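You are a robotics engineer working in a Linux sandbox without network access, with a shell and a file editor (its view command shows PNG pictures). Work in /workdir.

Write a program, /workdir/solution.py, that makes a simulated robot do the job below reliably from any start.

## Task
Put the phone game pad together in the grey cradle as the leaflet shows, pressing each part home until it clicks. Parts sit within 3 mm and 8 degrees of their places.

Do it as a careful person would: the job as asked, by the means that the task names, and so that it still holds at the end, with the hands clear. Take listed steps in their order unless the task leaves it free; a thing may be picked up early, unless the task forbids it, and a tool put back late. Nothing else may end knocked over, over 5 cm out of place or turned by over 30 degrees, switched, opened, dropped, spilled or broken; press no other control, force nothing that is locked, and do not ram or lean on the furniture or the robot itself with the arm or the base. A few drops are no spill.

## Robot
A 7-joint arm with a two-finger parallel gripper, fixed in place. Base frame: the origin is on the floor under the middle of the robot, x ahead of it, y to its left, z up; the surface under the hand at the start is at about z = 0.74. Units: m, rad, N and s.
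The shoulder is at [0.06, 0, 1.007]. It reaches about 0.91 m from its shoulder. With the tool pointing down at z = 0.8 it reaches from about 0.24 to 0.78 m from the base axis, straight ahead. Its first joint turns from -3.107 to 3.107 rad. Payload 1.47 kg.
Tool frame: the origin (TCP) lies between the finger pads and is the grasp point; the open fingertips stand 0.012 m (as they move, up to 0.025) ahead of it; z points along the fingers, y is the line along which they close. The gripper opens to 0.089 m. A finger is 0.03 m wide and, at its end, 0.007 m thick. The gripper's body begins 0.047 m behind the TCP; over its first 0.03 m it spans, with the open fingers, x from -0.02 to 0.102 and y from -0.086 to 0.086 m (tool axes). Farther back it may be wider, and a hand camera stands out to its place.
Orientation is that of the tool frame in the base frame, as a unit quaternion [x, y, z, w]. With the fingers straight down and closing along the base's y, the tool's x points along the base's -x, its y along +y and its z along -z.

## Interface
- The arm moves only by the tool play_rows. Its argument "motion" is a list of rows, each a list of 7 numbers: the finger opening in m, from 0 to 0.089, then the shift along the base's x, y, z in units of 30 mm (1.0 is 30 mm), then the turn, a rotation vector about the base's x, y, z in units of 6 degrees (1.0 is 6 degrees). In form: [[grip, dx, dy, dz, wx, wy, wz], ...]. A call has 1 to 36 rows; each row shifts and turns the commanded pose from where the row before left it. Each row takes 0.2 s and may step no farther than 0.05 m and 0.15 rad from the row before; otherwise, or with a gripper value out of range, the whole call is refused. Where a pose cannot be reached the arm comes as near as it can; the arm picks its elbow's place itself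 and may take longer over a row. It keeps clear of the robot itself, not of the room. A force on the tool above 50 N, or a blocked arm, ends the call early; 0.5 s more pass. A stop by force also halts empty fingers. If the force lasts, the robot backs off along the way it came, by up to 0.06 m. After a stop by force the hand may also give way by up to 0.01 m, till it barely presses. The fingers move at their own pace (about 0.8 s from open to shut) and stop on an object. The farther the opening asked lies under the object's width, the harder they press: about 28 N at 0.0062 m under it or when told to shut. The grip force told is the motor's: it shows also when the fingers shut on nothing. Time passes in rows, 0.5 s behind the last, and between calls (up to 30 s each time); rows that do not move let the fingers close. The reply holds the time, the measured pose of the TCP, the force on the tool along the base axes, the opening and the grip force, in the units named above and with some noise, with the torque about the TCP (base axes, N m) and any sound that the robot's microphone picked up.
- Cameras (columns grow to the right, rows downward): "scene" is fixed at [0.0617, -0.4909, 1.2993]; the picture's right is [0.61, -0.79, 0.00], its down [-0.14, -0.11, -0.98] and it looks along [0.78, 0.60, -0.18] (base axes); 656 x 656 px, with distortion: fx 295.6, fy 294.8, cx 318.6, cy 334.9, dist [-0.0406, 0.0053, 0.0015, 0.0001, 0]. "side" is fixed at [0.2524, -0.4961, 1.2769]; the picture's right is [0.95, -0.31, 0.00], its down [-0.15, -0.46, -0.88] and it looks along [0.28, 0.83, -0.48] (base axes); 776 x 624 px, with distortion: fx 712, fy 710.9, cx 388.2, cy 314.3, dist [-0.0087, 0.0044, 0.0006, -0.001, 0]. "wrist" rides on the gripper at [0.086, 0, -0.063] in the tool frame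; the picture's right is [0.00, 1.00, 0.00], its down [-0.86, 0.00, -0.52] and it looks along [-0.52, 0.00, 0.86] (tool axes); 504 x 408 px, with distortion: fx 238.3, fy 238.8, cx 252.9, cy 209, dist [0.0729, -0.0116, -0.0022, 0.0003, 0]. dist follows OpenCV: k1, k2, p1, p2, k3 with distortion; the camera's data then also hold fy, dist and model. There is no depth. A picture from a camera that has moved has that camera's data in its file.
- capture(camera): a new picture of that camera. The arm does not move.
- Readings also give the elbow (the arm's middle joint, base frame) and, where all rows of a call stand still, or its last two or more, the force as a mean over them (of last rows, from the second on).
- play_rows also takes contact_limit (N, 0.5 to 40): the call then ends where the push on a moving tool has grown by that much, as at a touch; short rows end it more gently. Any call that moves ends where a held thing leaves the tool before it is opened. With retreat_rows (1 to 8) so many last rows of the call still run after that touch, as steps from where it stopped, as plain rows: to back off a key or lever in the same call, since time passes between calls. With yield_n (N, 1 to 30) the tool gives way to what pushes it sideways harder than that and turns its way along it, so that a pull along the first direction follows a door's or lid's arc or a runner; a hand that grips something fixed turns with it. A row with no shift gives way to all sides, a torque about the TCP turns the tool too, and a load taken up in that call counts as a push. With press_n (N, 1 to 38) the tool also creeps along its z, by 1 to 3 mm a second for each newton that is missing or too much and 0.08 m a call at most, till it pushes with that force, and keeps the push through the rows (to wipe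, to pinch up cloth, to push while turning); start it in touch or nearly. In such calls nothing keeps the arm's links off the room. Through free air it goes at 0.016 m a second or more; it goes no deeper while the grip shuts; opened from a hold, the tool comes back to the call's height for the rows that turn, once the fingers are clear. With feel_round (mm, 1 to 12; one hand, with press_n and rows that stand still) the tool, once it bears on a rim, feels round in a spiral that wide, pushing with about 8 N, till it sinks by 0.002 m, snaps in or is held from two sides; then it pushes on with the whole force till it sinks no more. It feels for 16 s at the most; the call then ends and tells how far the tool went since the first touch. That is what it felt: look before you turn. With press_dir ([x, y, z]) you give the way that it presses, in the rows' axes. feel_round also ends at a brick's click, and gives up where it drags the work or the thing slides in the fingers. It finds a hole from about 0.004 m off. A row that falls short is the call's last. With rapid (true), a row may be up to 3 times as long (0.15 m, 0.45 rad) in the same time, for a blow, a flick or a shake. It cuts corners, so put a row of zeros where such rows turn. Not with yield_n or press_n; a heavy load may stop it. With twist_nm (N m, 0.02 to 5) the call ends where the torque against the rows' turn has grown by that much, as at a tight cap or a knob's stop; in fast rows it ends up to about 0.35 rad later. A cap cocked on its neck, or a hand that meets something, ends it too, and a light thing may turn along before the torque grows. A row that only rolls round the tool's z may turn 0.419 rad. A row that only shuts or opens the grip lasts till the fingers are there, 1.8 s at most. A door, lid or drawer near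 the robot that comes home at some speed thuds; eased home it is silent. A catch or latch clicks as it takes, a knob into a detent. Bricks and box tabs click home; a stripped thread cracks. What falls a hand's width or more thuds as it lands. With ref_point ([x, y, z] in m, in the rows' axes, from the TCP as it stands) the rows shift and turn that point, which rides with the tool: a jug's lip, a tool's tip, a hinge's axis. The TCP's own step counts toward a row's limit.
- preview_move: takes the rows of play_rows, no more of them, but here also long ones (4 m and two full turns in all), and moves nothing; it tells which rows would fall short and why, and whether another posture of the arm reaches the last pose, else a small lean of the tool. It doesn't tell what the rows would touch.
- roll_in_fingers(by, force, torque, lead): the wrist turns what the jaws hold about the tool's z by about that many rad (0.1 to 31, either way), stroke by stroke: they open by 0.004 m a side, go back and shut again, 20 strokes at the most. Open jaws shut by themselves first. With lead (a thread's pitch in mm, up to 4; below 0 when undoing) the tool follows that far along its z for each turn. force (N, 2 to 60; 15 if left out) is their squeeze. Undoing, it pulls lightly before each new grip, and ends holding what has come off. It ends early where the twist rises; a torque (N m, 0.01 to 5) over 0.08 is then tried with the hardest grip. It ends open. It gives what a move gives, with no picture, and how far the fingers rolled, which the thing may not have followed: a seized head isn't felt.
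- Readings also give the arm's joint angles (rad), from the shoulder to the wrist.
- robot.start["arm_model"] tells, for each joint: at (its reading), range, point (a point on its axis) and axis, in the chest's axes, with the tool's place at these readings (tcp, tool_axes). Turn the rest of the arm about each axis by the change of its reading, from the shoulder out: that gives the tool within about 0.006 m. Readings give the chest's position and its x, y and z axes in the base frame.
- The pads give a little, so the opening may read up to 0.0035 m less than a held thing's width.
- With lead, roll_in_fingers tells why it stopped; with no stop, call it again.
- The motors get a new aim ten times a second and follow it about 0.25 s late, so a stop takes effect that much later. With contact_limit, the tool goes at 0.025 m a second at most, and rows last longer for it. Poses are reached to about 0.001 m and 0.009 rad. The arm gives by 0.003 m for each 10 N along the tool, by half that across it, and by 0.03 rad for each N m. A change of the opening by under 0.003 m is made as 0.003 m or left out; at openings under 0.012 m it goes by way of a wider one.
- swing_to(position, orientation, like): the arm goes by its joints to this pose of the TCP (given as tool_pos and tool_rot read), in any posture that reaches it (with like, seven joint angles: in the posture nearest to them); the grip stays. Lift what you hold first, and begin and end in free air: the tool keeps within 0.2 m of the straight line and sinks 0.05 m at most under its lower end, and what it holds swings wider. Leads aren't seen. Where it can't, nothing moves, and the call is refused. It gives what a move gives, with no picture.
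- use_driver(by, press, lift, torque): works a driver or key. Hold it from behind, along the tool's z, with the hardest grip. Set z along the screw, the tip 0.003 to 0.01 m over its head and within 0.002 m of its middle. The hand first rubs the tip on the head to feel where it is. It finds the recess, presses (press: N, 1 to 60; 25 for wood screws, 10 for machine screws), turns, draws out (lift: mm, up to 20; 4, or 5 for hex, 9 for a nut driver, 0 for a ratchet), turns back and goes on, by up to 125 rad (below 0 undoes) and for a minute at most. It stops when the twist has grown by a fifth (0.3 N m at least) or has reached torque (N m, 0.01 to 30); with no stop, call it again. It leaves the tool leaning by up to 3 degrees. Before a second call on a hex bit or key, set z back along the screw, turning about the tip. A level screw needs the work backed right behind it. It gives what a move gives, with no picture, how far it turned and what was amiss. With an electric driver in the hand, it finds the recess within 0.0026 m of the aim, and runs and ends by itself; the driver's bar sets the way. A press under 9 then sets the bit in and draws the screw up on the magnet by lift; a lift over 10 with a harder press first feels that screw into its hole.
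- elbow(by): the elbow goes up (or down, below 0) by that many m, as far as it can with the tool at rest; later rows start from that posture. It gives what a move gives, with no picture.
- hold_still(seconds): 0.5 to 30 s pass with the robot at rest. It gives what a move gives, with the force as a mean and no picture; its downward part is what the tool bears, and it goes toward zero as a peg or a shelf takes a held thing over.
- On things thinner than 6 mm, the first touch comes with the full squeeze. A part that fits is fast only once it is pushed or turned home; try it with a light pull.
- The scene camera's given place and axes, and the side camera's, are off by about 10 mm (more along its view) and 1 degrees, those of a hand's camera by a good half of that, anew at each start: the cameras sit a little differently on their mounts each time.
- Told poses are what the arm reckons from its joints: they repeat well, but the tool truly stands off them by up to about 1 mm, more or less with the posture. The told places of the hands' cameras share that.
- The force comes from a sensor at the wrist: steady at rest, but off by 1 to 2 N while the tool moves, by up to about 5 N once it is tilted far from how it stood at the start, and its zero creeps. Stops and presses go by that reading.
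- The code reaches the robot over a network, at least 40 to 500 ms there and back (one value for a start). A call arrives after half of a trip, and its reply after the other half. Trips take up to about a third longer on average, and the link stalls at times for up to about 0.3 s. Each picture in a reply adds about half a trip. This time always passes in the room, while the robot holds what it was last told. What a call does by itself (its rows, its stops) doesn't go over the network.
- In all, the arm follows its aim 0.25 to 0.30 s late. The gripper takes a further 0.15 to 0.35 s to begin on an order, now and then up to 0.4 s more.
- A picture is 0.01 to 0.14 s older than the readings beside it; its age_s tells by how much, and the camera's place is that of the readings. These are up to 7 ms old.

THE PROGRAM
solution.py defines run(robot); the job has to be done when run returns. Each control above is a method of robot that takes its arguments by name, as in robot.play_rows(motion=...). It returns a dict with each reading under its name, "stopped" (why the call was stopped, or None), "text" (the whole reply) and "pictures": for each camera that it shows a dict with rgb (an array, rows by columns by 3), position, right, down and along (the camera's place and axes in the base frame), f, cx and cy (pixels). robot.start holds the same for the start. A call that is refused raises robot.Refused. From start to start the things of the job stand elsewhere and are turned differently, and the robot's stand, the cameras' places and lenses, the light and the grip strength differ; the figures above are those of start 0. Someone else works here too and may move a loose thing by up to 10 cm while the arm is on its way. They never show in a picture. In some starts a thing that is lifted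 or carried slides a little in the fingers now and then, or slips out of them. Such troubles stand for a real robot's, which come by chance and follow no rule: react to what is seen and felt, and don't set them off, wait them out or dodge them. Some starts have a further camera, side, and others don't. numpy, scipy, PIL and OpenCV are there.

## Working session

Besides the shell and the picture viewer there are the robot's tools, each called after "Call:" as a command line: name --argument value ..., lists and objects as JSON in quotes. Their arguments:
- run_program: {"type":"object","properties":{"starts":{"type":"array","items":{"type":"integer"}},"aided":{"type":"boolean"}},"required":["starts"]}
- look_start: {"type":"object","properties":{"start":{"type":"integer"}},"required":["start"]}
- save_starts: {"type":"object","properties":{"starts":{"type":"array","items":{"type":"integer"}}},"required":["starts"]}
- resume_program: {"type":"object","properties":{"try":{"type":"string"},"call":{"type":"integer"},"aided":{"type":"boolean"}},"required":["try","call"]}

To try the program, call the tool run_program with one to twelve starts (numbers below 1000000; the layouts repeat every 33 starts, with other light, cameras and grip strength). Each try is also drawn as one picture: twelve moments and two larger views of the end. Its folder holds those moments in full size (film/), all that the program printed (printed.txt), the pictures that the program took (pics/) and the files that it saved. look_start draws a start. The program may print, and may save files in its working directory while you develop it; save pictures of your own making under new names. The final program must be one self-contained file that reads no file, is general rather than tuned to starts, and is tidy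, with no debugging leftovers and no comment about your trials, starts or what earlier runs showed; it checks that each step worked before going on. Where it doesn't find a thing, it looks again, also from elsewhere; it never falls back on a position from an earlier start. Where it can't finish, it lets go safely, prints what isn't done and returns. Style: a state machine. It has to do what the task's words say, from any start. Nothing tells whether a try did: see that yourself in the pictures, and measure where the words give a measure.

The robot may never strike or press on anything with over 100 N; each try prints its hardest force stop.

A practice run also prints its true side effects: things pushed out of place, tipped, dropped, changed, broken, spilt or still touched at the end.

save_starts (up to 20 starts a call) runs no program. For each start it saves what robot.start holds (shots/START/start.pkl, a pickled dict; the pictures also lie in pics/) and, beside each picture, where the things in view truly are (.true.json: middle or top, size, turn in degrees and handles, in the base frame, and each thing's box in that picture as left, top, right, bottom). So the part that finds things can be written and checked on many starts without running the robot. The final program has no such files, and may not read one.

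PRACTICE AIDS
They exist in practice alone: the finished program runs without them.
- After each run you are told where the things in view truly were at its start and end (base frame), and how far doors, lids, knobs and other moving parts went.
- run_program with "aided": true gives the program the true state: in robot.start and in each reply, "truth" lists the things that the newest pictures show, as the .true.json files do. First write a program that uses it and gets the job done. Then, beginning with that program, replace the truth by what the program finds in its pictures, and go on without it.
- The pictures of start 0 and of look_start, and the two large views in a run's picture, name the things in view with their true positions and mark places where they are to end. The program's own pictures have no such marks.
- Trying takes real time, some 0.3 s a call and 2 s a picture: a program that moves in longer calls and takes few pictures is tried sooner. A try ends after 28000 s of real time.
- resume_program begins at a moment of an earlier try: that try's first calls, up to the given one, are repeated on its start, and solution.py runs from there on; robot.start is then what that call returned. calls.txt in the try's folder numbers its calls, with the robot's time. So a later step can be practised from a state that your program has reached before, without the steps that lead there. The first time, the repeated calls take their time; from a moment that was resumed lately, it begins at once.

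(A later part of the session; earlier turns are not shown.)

```bash
cd /workdir && cat src/e_arm.py src/f_bench.py src/g_plan.py
```

```text
# ---------------------------------------------------------------- the arm

POINTING_DOWN = turn(y=np.pi)
CAMERA_IN_TOOL = shift(0.0863, 0, -0.0637) @ turn(y=-0.5433) @ turn(z=np.pi / 2)


def hand_down(yaw, lean=0.0):
    """The tool pointing down with its camera looking along `yaw`, leaning that way by `lean`."""
    return turn(z=yaw) @ turn(y=-lean) @ POINTING_DOWN


class Kinematics:
    """The arm's model, for many postures at a time."""

    def __init__(self, start):
        model = start["arm_model"]
        chest = pose(start["chest position"], np.array(start["chest axes"]).T)
        self.rest, self.limits = np.array(model["at"]), np.array(model["range"])
        self.points = apply(chest, model["point"])
        self.axes = unit(np.array(model["axis"]) @ chest[:3, :3].T)
        self.crosses = [np.cross(np.eye(3), axis) for axis in self.axes]
        axes = Rotation.from_matrix(np.array(model["tool_axes"]).T).as_matrix()
        self.tool = chest @ pose(model["tcp"], axes)
        self.shoulder = self.points[1]

    def forward(self, joints):
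        """Tool poses, and a point and the direction of each joint's axis."""
        T = np.tile(np.eye(4), (len(joints), 1, 1))
        points, axes = [], []
        for angle, point, axis, K in zip((joints - self.rest).T, self.points, self.axes, self.crosses):
            points.append(T[:, :3, :3] @ point + T[:, :3, 3])
            axes.append(T[:, :3, :3] @ axis)
            link = np.tile(np.eye(4), (len(joints), 1, 1))
            link[:, :3, :3] += np.sin(angle)[:, None, None] * K + (1 - np.cos(angle))[:, None, None] * (K @ K)
            link[:, :3, 3] = point - link[:, :3, :3] @ point
            T = T @ link
        return T @ self.tool, np.stack(points, 1), np.stack(axes, 1)

    def postures(self, targets):
        """Elbow-up joint angles for each tool pose, and whether they reach it with some room."""
        wrists = np.array([[0, 1.2, 0], [0, -0.7, 0], [1.4, 0.6, -1.4], [-1.4, 0.6, 1.4],
                           [2.6, 0.6, -2.6], [-2.6, 0.6, 2.6]])
        count = len(targets)
        targets = np.repeat(np.array(targets), len(wrists), 0)
        flanges = targets[:, :3, 3] - 0.25 * targets[:, :3, 2] - self.shoulder
        joints = np.c_[np.tile([0, 0.5, 0, 1.8], (len(targets), 1)), np.tile(wrists, (count, 1))]
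        joints[:, 0] = np.arctan2(flanges[:, 1], flanges[:, 0])
        joints[:, 6] += np.pi + joints[:, 0] - np.arctan2(-targets[:, 0, 1], targets[:, 1, 1])
        lowest, highest = self.limits[:6, 0] + 0.08, self.limits[:6, 1] - 0.08
        lowest[3] = 0.65
        for _ in range(40):
            tools, points, axes = self.forward(joints)
            turns = Rotation.from_matrix(targets[:, :3, :3] @ tools[:, :3, :3].transpose(0, 2, 1))
            error = np.c_[targets[:, :3, 3] - tools[:, :3, 3], 0.3 * turns.as_rotvec()]
            Jt = np.concatenate([np.cross(axes, tools[:, None, :3, 3] - points), 0.3 * axes], 2)
            J = Jt.transpose(0, 2, 1)
            upright = -0.3 * joints[..., None] * (np.arange(7) == 2)[:, None]
            gain = np.linalg.solve(J @ Jt + 2e-5 * np.eye(6), error[..., None] - J @ upright)
            change = (upright + Jt @ gain)[..., 0]
            joints += change * 0.3 / np.maximum(np.abs(change).max(1, keepdims=True), 0.3)
            joints[:, :6] = np.clip(joints[:, :6], lowest, highest)
        joints[:, 6] = wrap(joints[:, 6])
        reached = (np.linalg.norm(error, axis=1) < 0.5 * MM) & (np.abs(joints[:, 2]) < 0.8) \
            & (np.abs(joints[:, 6]) < self.limits[6, 1] - 0.12) & (points[:, 5, 2] > BENCH_HEIGHT + 0.1)
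        strain = 3 * np.abs(joints[:, 2]) + 0.3 * np.abs(joints[:, 4]) + 100 * ~reached
        best = strain.reshape(count, -1).argmin(1) + len(wrists) * np.arange(count)
        return joints[best], reached[best]

    def reaches(self, targets):
        """Whether the poses can be reached with a little to spare; like ones are solved once."""
        targets = np.array(targets).reshape(-1, 4, 4)
        targets[:, :3, 3] += 0.008 * unit(targets[:, :3, 3] - self.shoulder)
        near = np.linalg.norm(targets[:, :3, 3] - 0.27 * targets[:, :3, 2] - self.shoulder, axis=1) < 0.8
        if near.any():
            _, first, alike = np.unique(np.round(targets[near, :3].reshape(-1, 12) * 100), axis=0,
                                        return_index=True, return_inverse=True)
            near[near] = self.postures(targets[near][first])[1][alike.ravel()]
        return near


class Arm:
    """The robot's controls in terms of poses.

    `aim` is the commanded pose, from which rows count; `tool` is the measured one.
    """

    def __init__(self, robot):
        self.robot = robot
        self.reading = robot.start
        self.kinematics = Kinematics(robot.start)
        self.aim = self.tool
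        self.grip = WIDEST
        self.mount = np.eye(4)
        self.sounds = []

    @property
    def tool(self):
        return pose(self.reading["tool_pos"], Rotation.from_quat(self.reading["tool_rot"]).as_matrix())

    @property
    def joints(self):
        return np.array(self.reading["joint angles"])

    @property
    def opening(self):
        return self.reading["opening"]

    def note(self, reading):
        self.reading = reading
        self.sounds += [reading["heard"]] if reading.get("heard") else []
        return reading["stopped"]

    def row(self, offset=np.zeros(3), rotation=np.zeros(3)):
        return [float(v) for v in (self.grip, *offset / 0.03, *rotation / (6 * DEG))]

    def move(self, *targets, stride=0.045, rest=0, **options):
        """Goes through the poses in straight lines and tells why it was stopped, if it was."""
        rows = []
        for target in targets:
            offset, rotation = target[:3, 3] - self.aim[:3, 3], rotation_between(self.aim, target)
            count = int(max(np.linalg.norm(offset) / stride, np.linalg.norm(rotation) / 0.145)) + 1
            rows += [self.row(offset / count, rotation / count)] * count
            self.aim = target
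        rows += [self.row()] * rest
        for first in range(0, len(rows), 36):
            if self.note(self.robot.play_rows(motion=rows[first:first + 36], **options)):
                break
        if self.reading["stopped"] or distance(self.aim, self.tool) > 1.5 * MM:
            self.aim = self.tool
        return self.reading["stopped"]

    def swing(self, target, joints):
        self.note(self.robot.swing_to(
            position=target[:3, 3].tolist(), like=joints.tolist(),
            orientation=Rotation.from_matrix(target[:3, :3]).as_quat().tolist()))
        self.aim = self.tool if self.reading["stopped"] else target

    def press(self, force, rows=5, **options):
        self.note(self.robot.play_rows(motion=[self.row()] * rows, press_n=force,
                                       press_dir=[0, 0, -1], **options))
        self.aim = self.tool

        self.grip = float(np.clip(opening, 0, WIDEST))
        self.note(self.robot.play_rows(motion=[self.row()]))

    def look(self):
        """A picture of the hand camera, placed by the tool's reading and the calibrated mount."""
        view = View(self.robot.capture(camera="wrist")["pictures"]["wrist"])
        view.tool = pose(self.tool[:3, 3], view.pose[:3, :3] @ CAMERA_IN_TOOL[:3, :3].T)
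        view.pose = view.tool @ CAMERA_IN_TOOL @ self.mount
        view.covers = [(fingers(self.opening), view.tool)]
        return view


# ---------------------------------------------------------------- room to move

CLUTTER = 0.026  # no loose thing on the bench is taller than this


def lattice(xs, ys, zs):
    return np.array(list(itertools.product(xs, ys, zs)), float) * MM


def hand_outline(opening):
    """Points on the outside of the hand in the tool frame: on the fingertips, and farther back."""
    tip, half = fingertip(opening) / MM, opening / 2 / MM
    faces = [side * (half + depth) for side in (-1, 1) for depth in (0.3, 3.5, 7)]
    ribs = [side * (half + depth) for side in (-1, 1) for depth in (10, 13.5)]
    tips = np.vstack([lattice(np.linspace(-15, 15, 13), faces, [tip]),
                      lattice((-15, 15), faces, tip - np.arange(3, 38, 3)),
                      lattice(np.linspace(-11, 11, 9), ribs, [tip - 9]),
                      lattice((-11, 11), ribs, tip - np.arange(12, 38, 4))])
    body = np.vstack([lattice((-12, 0, 12), np.linspace(-half - 14, half + 14, 9), [tip - 40]),
                      lattice((-8, 8), (-half - 25, half + 25), [tip - 55]),
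                      lattice((-8, 8), (-half - 38, half + 38), (tip - 70, tip - 90)),
                      lattice((-18, 0, 18), np.linspace(-48, 48, 7), [-47]),
                      lattice((-32, 32), (-45, -15, 15, 45), (-80, -115, -150)),
                      lattice((-42, 0, 42), (-42, 0, 42), (-170, -210, -250)),
                      lattice((-60,), (-14, 14), (-80, -120)),
                      lattice((80, 95, 112), (-12, 12), (-55, -75, -92)),
                      lattice((50, 65), (0,), (-90,))])
    return tips, body


class Relief:
    """The heights of everything on the bench, on a grid of 1 mm in the pad frame."""

    CORNER = np.array([-0.8, -0.7])
    SHAPE = (1400, 1600)

    def __init__(self, pad, things, floor=0.0):
        self.to_pad = inverse(pad)
        x, y = (start + MM * np.arange(count) for start, count in zip(self.CORNER, self.SHAPE[::-1]))
        heights = np.full(self.SHAPE, floor, np.float32)
        heights[np.ix_(y > -0.06, x > 0.405)] = max(floor, CLUTTER)
        heights[:, x < -0.445] = heights[y > 0.44] = 1.0
        for solid, T in solids(things):
            self.stamp(heights, solid, self.to_pad @ T)
        self.near = cv2.dilate(heights, np.ones((3, 3), np.uint8))
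        self.wide = cv2.dilate(heights, np.ones((19, 19), np.uint8))

    def stamp(self, heights, solid, T):
        cells = self.cells(apply(T, solid.hull))
        low, high = cells.min(0), cells.max(0) + 1
        ground = grid(*[self.CORNER[k] + MM * np.arange(low[k], high[k]) for k in (0, 1)])
        own = np.zeros(ground.shape[:2], np.float32)
        for block in solid.blocks:
            points, normals = apply(T, block.vertices), block.normals @ T[:3, :3].T
            outline = cv2.convexHull(self.cells(points) - low)
            inside = cv2.fillConvexPoly(np.zeros(own.shape, np.uint8), outline, 1) > 0
            if not block.cut:
                up = normals[:, 2] > 0.3
                tops = (block.offsets[up] + (T[:3, 3] - ground[inside]) @ normals[up].T) / normals[up, 2]
                own[inside] = np.maximum(own[inside], np.minimum(tops.min(1), points[:, 2].max()))
            elif tilt_of(T) < 3 * DEG:
                own[inside] = points[:, 2].min()
        patch = heights[low[1]:high[1], low[0]:high[0]]
        np.maximum(patch, own, out=patch)

    def cells(self, points):
        cells = np.round((points[..., :2] - self.CORNER) / MM).astype(np.int32)
        return np.clip(cells, 0, np.array(self.SHAPE[::-1], np.int32) - 1)

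    def gap(self, poses, points, wide=False):
        """For each pose: how high the lowest of the points that ride on it is over what is below."""
        poses = self.to_pad @ np.asarray(poses)
        placed = points @ poses[:, :3, :3].transpose(0, 2, 1) + poses[:, None, :3, 3]
        cells = self.cells(placed)
        heights = (self.wide if wide else self.near)[cells[..., 1], cells[..., 0]]
        return (placed[..., 2] - heights).min(1)

    def hand_gap(self, tools, opening):
        tips, body = hand_outline(opening)
        return np.minimum(self.gap(tools, tips), self.gap(tools, body, wide=True) - 3 * MM)


class Pilot:
    """Takes the hand from place to place over the relief."""

    def __init__(self, arm):
        self.arm = arm
        self.kinematics = arm.kinematics

    def travel(self, target, relief, load=np.zeros((0, 3))):
        """Goes to a pose, no higher than needed; `load` are points of a held part in the tool frame."""
        arm = self.arm
        outline = np.vstack([*hand_outline(arm.opening), *hand_outline(max(arm.grip, arm.opening)), load])
        goal = self.kinematics.postures([target])[0][0]
        change = np.abs(goal - arm.joints)
        if max(2 * change[2], change[4]) < 1.3:
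            if not arm.move(*self.route(target, goal, relief, outline), target, rest=1) \
                    and distance(arm.tool, target) < 3 * MM \
                    and np.linalg.norm(rotation_between(arm.tool, target)) < 0.03:
                return True
        for rise in np.arange(0.02, 0.3, 0.02):
            ends = [shift(z=rise) @ T for T in (arm.aim, target)]
            joints = self.kinematics.postures(ends)[0]
            sweep = self.kinematics.forward(np.linspace(arm.joints, joints[1], 30))[0]
            sweep[:, 2, 3] += np.linspace(rise, 0, 30)
            if relief.gap(sweep, outline, wide=True).min() > 0.045:
                break
        arm.move(ends[0])
        arm.swing(ends[1], joints[1])
        return not arm.move(target, rest=1) and distance(arm.tool, target) < 3 * MM

    def route(self, target, goal, relief, outline):
        """Poses on a straight way that turn as the joints would, lifted clear of the relief."""
        start, ends = self.arm.aim, np.array([self.arm.joints, goal])
        count = int(max(distance(start, target) / 0.04, np.abs(ends[1] - ends[0]).max() / 0.13)) + 2
        way = self.kinematics.forward(np.linspace(*ends, count))[0]
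        way[0], way[-1] = start, target
        way[:, :3, 3] = np.linspace(start[:3, 3], target[:3, 3], count)
        radii = np.linalg.norm(way[:, :2, 3], axis=1, keepdims=True)
        way[1:-1, :2, 3] *= np.maximum(1, min(0.36, radii[0, 0], radii[-1, 0]) / radii[1:-1])
        lift = np.clip(0.01 - relief.gap(way, outline, wide=True), 0, 0.3)
        heights = np.pad(way[:, 2, 3] + lift, 1, mode="edge")
        around = np.max([heights[:-2], heights[1:-1], heights[2:]], 0)
        lifted = np.convolve(lift > 0, np.ones(3))[1:-1] > 0
        way[lifted, 2, 3] = around[lifted]
        return way

    def viewpoint(self, point, distance_wanted, relief, slant=20 * DEG, unlike=(), facing=None):
        """A reachable tool pose that shows the point from about that far and that slant.

        The line of sight differs from those in `unlike`; `facing` is a yaw to prefer.
        """
        tools, costs = [], []
        for yaw, lean, off_axis, stretch in itertools.product(
                np.arange(0, 360, 15) * DEG, np.arange(-30, 61, 15) * DEG, (15 * DEG, 30 * DEG), (1, 1.25, 1.6)):
            tool = hand_down(yaw, lean)
            sight = tool[:3, :3] @ (-np.sin(off_axis), 0, np.cos(off_axis))
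            tool[:3, 3] = point - sight * distance_wanted * stretch - tool[:3, :3] @ CAMERA_IN_TOOL[:3, 3]
            likeness = sum(max(0, 45 * DEG - np.arccos(np.clip(sight @ other, -1, 1))) for other in unlike)
            turned = np.linalg.norm(rotation_between(self.arm.aim, tool)) if facing is None \
                else 4 * abs(wrap(yaw - facing))
            tools.append(tool)
            costs.append(abs(np.arccos(-sight[2]) - slant) + 2 * likeness + 0.15 * turned
                         + 0.3 * abs(lean) + stretch)
        tools = np.array(tools)[np.argsort(costs)]
        tools = tools[relief.hand_gap(tools, WIDEST) > 0.015]
        for first in range(0, len(tools), 40):
            reached = self.kinematics.postures(tools[first:first + 40])[1]
            if reached.any():
                return tools[first + reached.argmax()]
        return None


# ---------------------------------------------------------------- choosing grasps

LEANS = np.array([0, 12, -12, 25, -25, 33, -33, 45, 57, 62]) * DEG
PAD_WIDTH, PAD_LENGTH = 0.03, 0.036
SPARE = 8 * MM  # the fingers come down this much wider than the part

# part: its pose once the jaws have squared it; tool: the pose of the hand that takes it
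Grasp = namedtuple("Grasp", "part tool width cost")
# goal: the pose in which the part is let go; purpose: "seat", "holder" or "bench"
Plan = namedtuple("Plan", "grasp goal purpose")


def pinches(patch, centre, lean):
    """Places for the middle of the fingertips on a side of a part, seen along the closing line.

    Gives the places and their costs: a deep grip near the middle of part and pad is cheap.
    """
    along, back = np.array([np.cos(lean), np.sin(lean)]), np.array([-np.sin(lean), np.cos(lean)])
    low, high = patch.min(0), patch.max(0)
    steps = np.maximum((2.5 * MM, 0.8 * MM), (high - low) / 25)
    middle_x = (low[0] + high[0]) / 2
    count = int(((high[0] - low[0]) / 2 + PAD_WIDTH) / steps[0])
    corners = grid(middle_x + steps[0] * np.arange(-count, count + 1),
                   np.arange(high[1] - 3.4 * MM, low[1] - 6 * MM, -steps[1]))[..., :2].reshape(-1, 2)
    tips = corners + along * np.copysign(PAD_WIDTH / 2, lean)
    offsets = patch - tips[:, None]
    depths = np.min([offsets @ back, PAD_WIDTH / 2 - np.abs(offsets @ along), PAD_LENGTH - offsets @ back], 0)
    firm = depths.max(1) > 2.7 * MM
    tips, depths = tips[firm], depths[firm]
    contacts = (depths > 0) @ patch / (depths > 0).sum(1, keepdims=True)
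    shallow = np.clip(1 - depths.max(1) / (6 * MM), 0, 1)
    return tips, (3 * shallow ** 2 + 12 * np.abs(contacts[:, 0] - centre[0])
                  + 25 * np.abs((contacts - tips) @ along) + 10 * (contacts - tips) @ back + 1.2 * abs(lean))


def grasps(thing, bench):
    """All level grasps of a part by its first block, cheapest first."""
    kind, solid = thing.kind, thing.kind.solid
    found = []
    for spin in np.arange(0, 360, 90 if kind.turns else 15) * DEG:
        block = apply(turn(z=-spin if kind.turns else 0), solid.blocks[0].vertices)
        closing = (thing.pose @ turn(z=spin))[:3, 1]
        width = np.ptp(block[:, 1])
        if abs(closing[2]) > (0.5 if kind.turns or tilt_of(thing.pose) < 1 else 0.14) or width > 0.07:
            continue
        level = unit(closing * (1, 1, 0))
        part = about_middle(solid, thing.pose, turn(*np.cross(closing, level)))
        frame = pose(middle(thing), turn(z=np.arctan2(-level[0], level[1]))[:3, :3])
        side = block[block[:, 1] > block[:, 1].max() - 0.1 * MM]
        xs, zs = (np.linspace(side[:, k].min(), side[:, k].max(), int(np.ptp(side[:, k]) / MM) + 1) for k in (0, 2))
        patch = apply(inverse(frame) @ part @ turn(z=spin), grid(xs, zs).reshape(-1, 3)[:, [0, 2, 1]])[:, ::2]
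        for lean in LEANS:
            tips, costs = pinches(patch, (0, 0), lean)
            tools = np.tile(hand_down(0, lean) @ shift(z=-fingertip(width)), (len(tips), 1, 1))
            tools[:, [0, 2], 3] += tips
            lowest = frame[2, 3] + tips[:, 1] - abs(np.sin(lean)) * PAD_WIDTH / 2 - bench
            costs += 0.3 * (lowest < CARD + 0.5 * MM)
            found += [Grasp(part if kind.turns else part @ turn(z=spin), tool, width, cost)
                      for tool, cost, height in zip(frame @ tools, costs, lowest) if height > 0.5 * MM]
    return sorted(found, key=lambda grasp: grasp.cost)


def hold_of(grasp):
    """The tool's pose in the frame of the part."""
    return inverse(grasp.part) @ grasp.tool


def lean_of(tool):
    return float(np.arctan2(tool[2, 0], -tool[2, 2]))


class Planner:
    """Finds a grasp of a part that also serves to put it in its seat, or else nearer to that."""

    def __init__(self, kinematics, pad, others):
        self.kinematics, self.pad, self.others = kinematics, pad, others
        self.relief = Relief(pad, others)

    def clear(self, relief, tools, openings, gap):
        """Whether the hand has that gap and can be there, for each pose and opening."""
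        tools, openings = np.array(tools), np.round(openings, 4)
        clear = np.zeros(len(tools), bool)
        for opening in set(openings):
            clear[openings == opening] = relief.hand_gap(tools[openings == opening], opening) > gap
        for rise in (0, 0.03):
            clear[clear] = self.kinematics.reaches(shift(z=rise) @ tools[clear])
        return clear

    def picks(self, thing, avoid):
        """The grasps that the hand has room and reach for, in batches, cheapest first."""
        relief = Relief(self.pad, self.others + [thing])
        found = [grasp._replace(cost=grasp.cost + sum(np.allclose(grasp.tool, tool, atol=0.1) for tool in avoid))
                 if avoid else grasp for grasp in grasps(thing, self.pad[2, 3])]
        found.sort(key=lambda grasp: grasp.cost)
        for first in range(0, len(found), 3000):
            batch = found[first:first + 3000]
            clear = self.clear(relief, [g.tool for g in batch], [g.width + SPARE for g in batch], 0.5 * MM)
            if clear.any():
                yield list(itertools.compress(batch, clear))

    def into(self, thing, socket, purpose, avoid=(), steepest=34 * DEG):
        """A plan that takes the part straight to a socket's pose."""
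        kind = thing.kind
        ways = 2 if purpose == "holder" else kind.turns or 4
        goals = [socket @ turn(z=2 * np.pi * k / ways) for k in range(ways)]
        for batch in self.picks(thing, avoid):
            plans = [Plan(grasp, goal, purpose) for grasp in batch for goal in goals]
            tools = np.array([plan.goal @ hold_of(plan.grasp) for plan in plans])
            leans = np.arccos(-tools[:, 2, 2].clip(-1, 1))
            usable = leans < steepest
            if usable.any():
                widths = np.array([plan.grasp.width for plan in plans])
                usable[usable] = self.clear(self.relief, tools[usable], widths[usable] + 0.5 * MM, 0.5 * MM - kind.drop)
            if usable.any():
                costs = np.array([plan.grasp.cost for plan in plans]) + 0.5 * leans + 99 * ~usable \
                    + 0.1 * np.abs(tools[:, :3, 1] @ self.pad[:3, 0])
                return plans[costs.argmin()]
        return None

    def turnovers(self, thing, avoid):
        """Grasps with the lean to put the part down at, and its pose then with the hand's yaw zero."""
        kind, options = thing.kind, {}
        for grasp in itertools.chain(*self.picks(thing, avoid)):
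            lean, to_part = lean_of(grasp.tool), inverse(hold_of(grasp))
            axis = (hand_down(0, lean) @ to_part)[:3, 2]
            upright = lean + np.arctan2(axis[0], axis[2])
            for quarters in (-2, -1, 0, 1, 2):
                wanted = upright + quarters * np.pi / 2
                wanted = lean + wrap(wanted - lean)
                new = np.clip(wanted, LEANS.min(), LEANS.max())
                flat = (hand_down(0, wanted) @ to_part)
                if abs(wanted - new) > 30 * DEG or min(abs(flat[2, 2] - rest[2, 2]) for rest in kind.rests) > 0.1:
                    continue
                part = hand_down(0, new) @ to_part
                foot = apply(part, kind.solid.hull)[:, 2].min()
                corner = -fingertip(grasp.width) * np.cos(new) - PAD_WIDTH / 2 * abs(np.sin(new))
                cost = grasp.cost + 5 * abs(quarters) + 4 * abs(wanted - new) + 0.3 * abs(new)
                key = (quarters, *np.round(grasp.tool[:3, :3].ravel(), 1))
                if corner - foot > 0.7 * MM and cost < options.get(key, (np.inf,))[0]:
                    centre = apply(part, kind.solid.centre)
                    options[key] = cost, grasp, shift(-centre[0], -centre[1], -foot) @ part
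        return sorted(options.values(), key=lambda option: option[0])

    def stagings(self, thing, avoid=()):
        """Plans that put the part down on a free spot of the bench, best first."""
        solid = thing.kind.solid
        places = apply(self.pad, grid(np.arange(-0.3, 0.31, 0.03), (-0.15, -0.18, -0.21, -0.24)).reshape(-1, 3))
        ring = np.array([(r * np.cos(a), r * np.sin(a), 0) for a in np.arange(24) * 15 * DEG
                         for r in np.linspace(0, solid.radius + 0.02, 8)])
        places = places[self.relief.gap([pose(place) for place in places], ring, wide=True) > -MM]
        spots = [pose(place) @ turn(z=yaw_of(self.pad) + yaw) for place in places for yaw in np.arange(8) * 45 * DEG]
        spots.sort(key=lambda T: 3 * abs(np.linalg.norm(T[:2, 3]) - 0.5) + np.linalg.norm(T[:3, 3] - middle(thing))
                   + 0.3 * (apply(inverse(self.pad), T[:3, 3])[1] > -0.17))
        for _, grasp, part in self.turnovers(thing, avoid)[:8]:
            goals = np.array(spots) @ part
            clear = self.clear(self.relief, goals @ hold_of(grasp), np.full(len(goals), grasp.width + SPARE), 0.3 * MM)
            for goal in goals[clear][:12]:
                yield Plan(grasp, goal, "bench")
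```

```bash
cd /workdir && cat dev.py data.py mk.py par.sh t11.py t6.py && cat exp/e3.py && cat exp/e4.py
```

```text
"""dev: load the sections as one namespace"""
import glob as _g
for _f in sorted(_g.glob('/workdir/src/*.py')): exec(compile(open(_f).read(),_f,'exec'))
np.set_printoptions(precision=4,suppress=True,linewidth=170)
def overlay(view,items,size=(420,320),pad=8,gamma=0.55,covers=()):
    """crop round the first item, edges drawn as dots; picture turned upright"""
    uvs=[]
    for solid,T in items:
        e=solid.edges(apply(inverse(T),view.eye),0.8/238); P=apply(T,e.points); uvs.append(view.project(P[~view.hides(P,covers)]))
    box=view.project(apply(items[0][1],items[0][0].hull)); lo=box.min(0)-pad; hi=box.max(0)+pad; s=min(size[0]/(hi-lo)[0],size[1]/(hi-lo)[1]); c=(lo+hi)/2
    A=np.array([[-s,0,size[0]/2+c[0]*s],[0,-s,size[1]/2+c[1]*s]]); im=cv2.warpAffine((255*(np.clip(view.rgb[:,:,::-1],0,255)/255.)**gamma).astype(np.uint8),A,size,flags=cv2.INTER_CUBIC)
    for uv,col in zip(uvs,[(255,0,255),(0,255,0),(255,255,0),(0,0,255)]*9):
        for q in uv@A[:,:2].T+A[:,2]: cv2.circle(im,(int(q[0]*8),int(q[1]*8)),8,col,-1,cv2.LINE_AA,3)
    return im
def sheet(ims,n,name='/workdir/v/a.png',labels=None):
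    ims=[i.copy() for i in ims]
    for i,l in zip(ims,labels or []): cv2.putText(i,str(l),(3,14),0,0.5,(0,0,0),3); cv2.putText(i,str(l),(3,14),0,0.5,(255,255,255),1)
    ims=ims+[np.zeros_like(ims[0])]*(-len(ims)%n)
    cv2.imwrite(name,np.vstack([np.hstack(ims[i:i+n]) for i in range(0,len(ims),n)]))
import pickle
def runlog(run):
    import glob; return pickle.load(open(glob.glob(f'/workdir/runs/{run:03d}_*/log.pkl')[0],'rb'))
def crop(rgb,box=(100,130,404,408),s=1.5,gamma=0.5):
    x0,y0,x1,y1=box; return cv2.resize((255*(np.asarray(rgb)[y0:y1,x0:x1,::-1][::-1,::-1]/255.)**gamma).astype(np.uint8),None,fx=s,fy=s,interpolation=cv2.INTER_CUBIC)
"""dev: datasets of e4"""
exec(open('/workdir/dev.py').read())
import glob
STARTS=[9,21,2,16,24,26,31,7,1,3,22,12]
def dataset(s):
    f=sorted(glob.glob(f'/workdir/runs/01[12]_start{s}/log.pkl'))[-1]
    log,info,start=pickle.load(open(f,'rb')); return log,info,start
def mkview(e,mount=np.eye(4)):
    tag,pic,tool,op,tr=e[:5]; v=View(pic); v.tool=tool; v.pose=tool@CAMERA_IN_TOOL@mount; v.covers=[(fingers(op),tool)]; v.tag=tag; v.truth=tr; return v
CAL=pickle.load(open('/workdir/calib.pkl','rb'))
TRUTHKIND={'pad shell':SHELL,'rumble motor':MOTOR,'pouch cell':CELL,'pad circuit board':BOARD,'stick module':STICK,'pad cover':COVER,'steering key':KEY,'thumb cap':CAP,'red button':RED_BUTTON,**{k+' button':v for k,v in BUTTONS.items()}}
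def views_of(s):
    log,info,st=dataset(s); mount,pad,_=CAL[s]; return [mkview(e,mount) for e in log],pad,st
"""dev: python mk.py exp/file.py [NAME=value ...] -> solution.py from the sections + an experiment"""
import sys,glob,numpy as np
from load import truth
upto=sys.argv[2] if len(sys.argv)>2 and '=' not in sys.argv[2] else 'z'
s=''.join(open(f).read() for f in sorted(glob.glob('src/*.py')) if f[4]<=upto)
s+='\n'+''.join(a+'\n' for a in sys.argv[2:] if '=' in a)
e=open(sys.argv[1]).read()
if 'HEVALS' in e: s+=f'HEVALS={np.load("he19.npy").tolist()}\nSTATIC={truth(19)}\n'
open('solution.py','w').write(s+e)
#!/bin/bash
export OMP_NUM_THREADS=1
python $1 9 21 2 16 24 26 > /tmp/o1 2>&1 &
python $1 31 7 1 3 22 12; wait; cat /tmp/o1
exec(open('data.py').read())
import time,sys
KINDS={k.name:k for k in [*TRUTHKIND.values(),CLIP,HOLDER,LEAFLET]}
def desc(p,pad):
    if p is None: return '-'
    H=hold_of(p.grasp); T2=p.goal@H; tip=apply(H,(0,0,fingertip(p.grasp.width)))*1000
    return f"{p.purpose[0]} w{p.grasp.width*1000:.0f} l{lean_of(p.grasp.tool)/DEG:.0f}>{lean_of(T2)/DEG:.0f} tip{tip.round().astype(int)}".replace('  ',' ')
for s in [int(a) for a in sys.argv[1:]] or STARTS:
    log,info,st=dataset(s); pad=CAL[s][1]; K=Kinematics(st)
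    things=[Thing(KINDS[n],T) for n,T in pickle.load(open(f'/tmp/things{s}.pkl','rb'))]+[Thing(CRADLE,pad)]
    row=[]
    for stp in STEPS:
        th=[t for t in things if t.kind is stp.kind and np.linalg.norm(middle(t)[:2]-pad[:2,3])>0.075][0]; things=[t for t in things if t is not th]; t0=time.time()
        P=Planner(K,pad,things); p=P.into(th,pad@stp.seat,'seat',steepest=(63 if stp.kind is BOARD else 34)*DEG)
        if p is None: p=next(P.stagings(th),None)
        row.append(f'{stp.kind.name[:5]} {desc(p,pad)} {time.time()-t0:.0f}s'); things.append(Thing(stp.kind,pad@stp.seat))
    print(s,' | '.join(row),flush=True)
exec(open('data.py').read())
import time,sys
ORDER=[SHELL,COVER,BOARD,CELL,CLIP,KEY,STICK,STICK,CAP,CAP,MOTOR,MOTOR,HOLDER,RED_BUTTON,*BUTTONS.values()]
AREA=((-0.44,0.42),(-0.32,0.27))
res={}
for s in [int(a) for a in sys.argv[1:]] or STARTS:
    V,pad,st=views_of(s); t0=time.time(); grey=cradle_grey(V[:9],pad)
    S=[v for v in V if v.tag=='survey']; E=[Evidence(v,grey,[Thing(CRADLE,pad)]) for v in S]
    things=[find_leaflet(E,pad)]
    for e in E: e.explain(LEAFLET.solid,things[0].pose)
    tr=[t for v in S for t in v.truth]; row=[]
    for k in ORDER:
        m=find(k,E,pad,AREA); th=Thing(k,m.pose); things.append(th)
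        for e in E: e.explain(k.solid,m.pose)
        c=[t for t in tr if TRUTHKIND.get(t['name']) is k]
        d=''
        if c:
            t=min(c,key=lambda t:np.linalg.norm(middle(th)-t['centre'])); d=np.linalg.norm(middle(th)-t['centre'])*1000
            d=('' if d<3 else f' D{d:.0f}')+('' if abs(tilt_of(m.pose)/DEG-t['tilt'])<25 else f" T{tilt_of(m.pose)/DEG:.0f}/{t['tilt']:.0f}")
            if k.turns and t['tilt']<20 and abs(wrap(yaw_of(m.pose)-t['yaw']*DEG,2*np.pi/k.turns))>8*DEG: d+=f" Y{wrap(yaw_of(m.pose)-t['yaw']*DEG,2*np.pi/k.turns)/DEG:.0f}"
        row.append(f'{k.name.split()[-1][:4] if "butt" not in k.name else k.name[:3]} {m.share:.2f}{d}')
    print(s,round(time.time()-t0),'|'.join(row),flush=True)
    pickle.dump([(t.kind.name,t.pose) for t in things],open(f'/tmp/things{s}.pkl','wb'))

import pickle
HE=nudge(np.array(HEVALS))
NAMES={'shell':'pad shell','motor':'rumble motor','cell':'pouch cell','board':'pad circuit board','cover':'pad cover'}
GR={'shell':(58,3),'motor':(24,4),'cell':(32,2.8),'board':(42,-2.7),'stick module':(15,4),'cover':(58,7),'steering key':(24,6.5),'thumb cap':(19,9)}
def run(robot):
    arm=Arm(robot); arm.mount=HE; K=arm.kinematics; log=[]; TR={}
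    PAD=shift(0.5493,-0.0791,0.74)@turn(z=-89.91*DEG)
    def note(r):
        if r.get('truth'):
            for t in r['truth']:
                old=TR.setdefault(t['name'],[])
                if len(old)>=(2 if t['name'] in('rumble motor','stick module','thumb cap') else 1):
                    old.pop(int(np.argmin([np.linalg.norm(np.array(o['centre'])-t['centre']) for o in old])))
                old.append(t)
    def look(tag):
        r=robot.capture(camera='wrist'); note(r); log.append((tag,r['pictures']['wrist'],arm.tool,arm.opening,r.get('truth')))
        return View(r['pictures']['wrist'],HE,[(fingers(arm.opening),arm.tool)])
    def far(T):
        arm.move(pose([*arm.tool[:2,3],max(0.88,arm.tool[2,3])],arm.tool[:3,:3]))
        U=pose([*T[:2,3],max(0.88,T[2,3])],T[:3,:3]); q,ok=K.postures([U]); arm.swing(U,q[0]); arm.move(T,rest=1)
    def say(tag,T=None):
        r=arm.reading; d=(apply(inverse(PAD),arm.tool[:3,3])-apply(inverse(PAD),T[:3,3]))*1000
        print('  ',tag,d.round(1),'F',(np.array(r['contact_force'])@PAD[:3,:3]).round(1),'w',r['opening'],(r['stopped'] or '')[:17].replace('the force on the tool changed by as much as','lim'),r.get('heard',''))
    for t in STATIC: TR.setdefault(t['name'],[]).append(t)
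    note(robot.start)
    try:
      for si in ORDER:
        st=STEPS[si]; k=st.kind; name=NAMES.get(k.name,k.name); w,tz=GR.get(k.name,(10,5.5))
        def cur():
            c=[t for t in TR[name] if np.linalg.norm(np.array(t['centre'][:2])-PAD[:2,3])>0.075 and (t['name'],tuple(t['centre'])) not in used]
            t=min(c,key=lambda t:np.hypot(t['centre'][0]-.06,t['centre'][1]))
            return shift(*t['centre'][:2],t['foot_top_z'][0])@turn(z=t['yaw']*DEG),t
        used=run.__dict__.setdefault('used',set())
        print(si,k.name)
        P,t0=cur(); seat=PAD@st.seat
        best=None
        for lean in ((25,) if k is MOTOR else (0,25,-25)):
         for sym in range(k.turns or 12):
            S=turn(z=2*np.pi*sym/(k.turns or 12))
            for yaw in (0,np.pi):
                sg=np.sign(st.seat[0,3]) if k is MOTOR else 1
                low=(-5*sg if k is MOTOR else -6*np.sign(lean)) if lean else 0
                G=shift(low*MM,0,(tz-(1 if lean and k is not MOTOR else 0))*MM)@turn(y=-sg*lean*DEG)@shift(15*MM*sg*np.sign(lean),0,fingertip(w*MM))@hand_down(yaw)
                q,ok=K.postures([P@S@G,seat@G,shift(z=0.06)@P@S@G]); c=abs(q[0,6])*0.3+abs(q[0,6]-q[1,6])*0.3+(yaw>0)*0.1+abs(lean)+2*(G[2,0]<-0.1)
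                if ok.all() and (best is None or c<best[0]): best=(c,S,G)
         if best: break
        if best is None:
            print('  too far'); continue
        _,S,G=best
        arm.grip=min(WIDEST,w*MM+0.03)
        far(shift(z=0.06)@P@S@G); v=look(f'{si} pre')
        if distance(cur()[0],P)>0.004: print('moved'); P,t0=cur(); far(shift(z=0.06)@P@S@G); v=look(f'{si} pre')
        used.add((t0['name'],tuple(t0['centre'])))
        f=fit(k.solid,P@S,[v],[2e-3,2e-3,1e-5,1e-5,1e-5,0.05 if k.turns else 1e-5])
        P=f.pose; arm.grip=min(WIDEST,w*MM+0.008); arm.move(shift(z=0.015)@P@G); arm.move(P@G,contact_limit=6)
        arm.set_grip(0); say('shut',P@G)
        G=inverse(P)@arm.tool
        arm.move(shift(z=0.06)@arm.aim)
        A=shift(z=0.022)@seat@G; far(A); v=look(f'{si} above')
        held=arm.tool@inverse(G)
        f=fit(k.solid,held,[v],[1e-3,1e-3,1e-5,1e-5,1e-5,0.02 if k.turns else 1e-5]); print('   held',(((f.pose[:3,3]-held[:3,3])@arm.tool[:3,:3])*1000).round(2),'y',(apply(inverse(arm.tool),f.pose[:3,3])[1]*1000).round(2),round(wrap(yaw_of(f.pose)-yaw_of(held))/DEG,2),round(f.support,2))
        G=inverse(f.pose)@arm.tool
        c=fit(CRADLE.solid,PAD,[v],[1e-3,1e-3,1e-5,1e-5,1e-5,0.005],covers=[(k.solid,f.pose)]+[(s.kind.solid,PAD@s.seat) for s in STEPS[:si]]); print('   cradle',((c.pose[:3,3]-PAD[:3,3])@PAD[:3,:3]*1000).round(2),round(wrap(yaw_of(c.pose)-yaw_of(PAD))/DEG,2),round(c.support,2))
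        goal=c.pose@st.seat@G; arm.sounds=[]
        for off in OFFS:
            O=shift(*(PAD[:3,1]*off*MM)); arm.move(shift(z=0.012)@O@goal)
            arm.move(shift(z=-0.006)@O@goal,stride=0.002,contact_limit=2); say(f'off {off}',goal)
        if FEEL: arm.press(10,feel_round=2); say('feel',goal)
        for F in (5,10,16,24,32):
            if arm.sounds or (k in(SHELL,BOARD) and F>10): break
            arm.press(F,yield_n=1.5); say(f'press {F}',goal)
        arm.set_grip(w*MM+0.003); say('open',goal)
        arm.move(shift(z=0.035)@arm.aim)
        if not arm.sounds and k is not SHELL:
            arm.set_grip(0.07); look(f'{si} mid'); arm.set_grip(0)
            top=c.pose@st.seat@shift(0,-0.009 if k is BOARD else 0,k.solid.high[2]+fingertip(0))@hand_down(0)
            if k is MOTOR: top=top@turn(z=np.pi/2)
            if abs(wrap(yaw_of(top)-yaw_of(arm.tool)))>2: top=top@turn(z=np.pi)
            arm.move(shift(z=0.015)@top); arm.move(shift(z=-0.006)@top,stride=0.002,contact_limit=2); say('tips',top)
            for F in (10,16,24,32):
                if arm.sounds: break
                arm.press(F,yield_n=1.5); say(f'press {F}',top)
            arm.move(shift(z=0.045)@arm.aim)
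        arm.set_grip(0.07); look(f'{si} after')
        for t in log[-1][4]:
            if t['name']==name and np.linalg.norm(np.array(t['centre'][:2])-seat[:2,3])<0.015: print('   truth',(apply(inverse(PAD),t['centre'])*1000).round(1),t['yaw'],t['tilt'],t['foot_top_z'])
    finally:
        pickle.dump(log,open('log.pkl','wb'))

import pickle
def run(robot):
    arm=Arm(robot); pilot=Pilot(arm); log=[]; TR={}
    orig=robot.capture
    def look(tag):
        r=orig(camera='wrist'); pic=r['pictures']['wrist']
        view=View(pic); view.tool = pose(arm.tool[:3, 3], view.pose[:3, :3] @ CAMERA_IN_TOOL[:3, :3].T)
        view.pose = view.tool @ CAMERA_IN_TOOL @ arm.mount; view.covers = [(fingers(arm.opening), view.tool)]
        log.append((tag,pic,view.tool,arm.opening,r.get('truth')))
        for t in r.get('truth') or []:
            old=TR.setdefault(t['name'],[])
            near=[i for i,o in enumerate(old) if np.linalg.norm(np.array(o['centre'])-t['centre'])<0.012]
            if near: old[near[0]]=t
            elif len(old)<(2 if t['name'] in('rumble motor','stick module','thumb cap') else 1): old.append(t)
        return view
    def see(tag,point,dist,**k):
        T=pilot.viewpoint(point,dist,relief,**k)
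        if T is None: print('no view',tag); return None
        t=arm.reading['t']
        if not pilot.travel(T,relief): print('travel failed',tag,arm.reading['stopped'],distance(arm.tool,T))
        return look(tag)
    info={}
    try:
        pad=spot_cradle(View(robot.start['pictures']['scene'])).pose
        relief=Relief(pad@shift(0,-0.04),[],CLUTTER)
        v=see('first',pad[:3,3],0.26,slant=15*DEG,facing=yaw_of(pad)+np.pi)
        f=fit_cradle(v,pad,0.07,6*DEG); print('first',f.pose[:3,3].round(4),round(f.support,2))
        pad=shift(*f.pose[:2,3],BENCH_HEIGHT)@turn(z=yaw_of(f.pose)); relief=Relief(pad,[],CLUTTER)
        views=[v]; seen=[f.pose]
        for yaw,slant,d in ((180,10,0.16),(180,62,0.17),(240,35,0.17),(120,62,0.17),(60,62,0.17),(0,10,0.16),(0,62,0.17),(-60,35,0.17)):
            v=see('calib',pad[:3,3]+UP*0.012,d,slant=slant*DEG,facing=yaw_of(pad)+yaw*DEG)
            f=fit_cradle(v,pad,0.02,3*DEG); views.append(v); seen.append(f.pose); print(round(f.support,2),end=' ')
        mount,pad,err=calibrate(views,seen); arm.mount=mount
        print('\nmount',(mount[:3,3]*1000).round(2),rotation_between(np.eye(4),mount).round(4),'pad',pad[:3,3].round(4),round(yaw_of(pad)/DEG,2),round(tilt_of(pad),4),round(err,2))
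        info.update(mount=mount,pad=pad); relief=Relief(pad,[],CLUTTER)
        for x,y in [(x,0.13) for x in(0.3,0.1,-0.1,-0.3)]+[(x,-0.03) for x in(-0.3,-0.1,0.1,0.3)]+[(x,-0.19) for x in(0.3,0.1,-0.1,-0.3)]:
            see('survey',apply(pad,(x,y,0)),0.25,slant=15*DEG)
        things=[t for v in TR.values() for t in v]; print(len(things),'things')
        things.sort(key=lambda t:apply(inverse(pad),t['centre'])[0])
        for t in things:
            P=np.array(t['centre']); d=0.17 if t['size'][0]>0.1 else 0.135
            v=see('close '+t['name'],P,d,slant=20*DEG)
            if v is not None and (t['tilt']>2 or 'button' in t['name'] or 'cap' in t['name'] or 'shell' in t['name']): see('close2 '+t['name'],P,d,slant=45*DEG,unlike=[unit(P-v.eye)])
    finally:
        pickle.dump((log,info,{k:v for k,v in robot.start.items() if k!='pictures'}),open('log.pkl','wb'))
```

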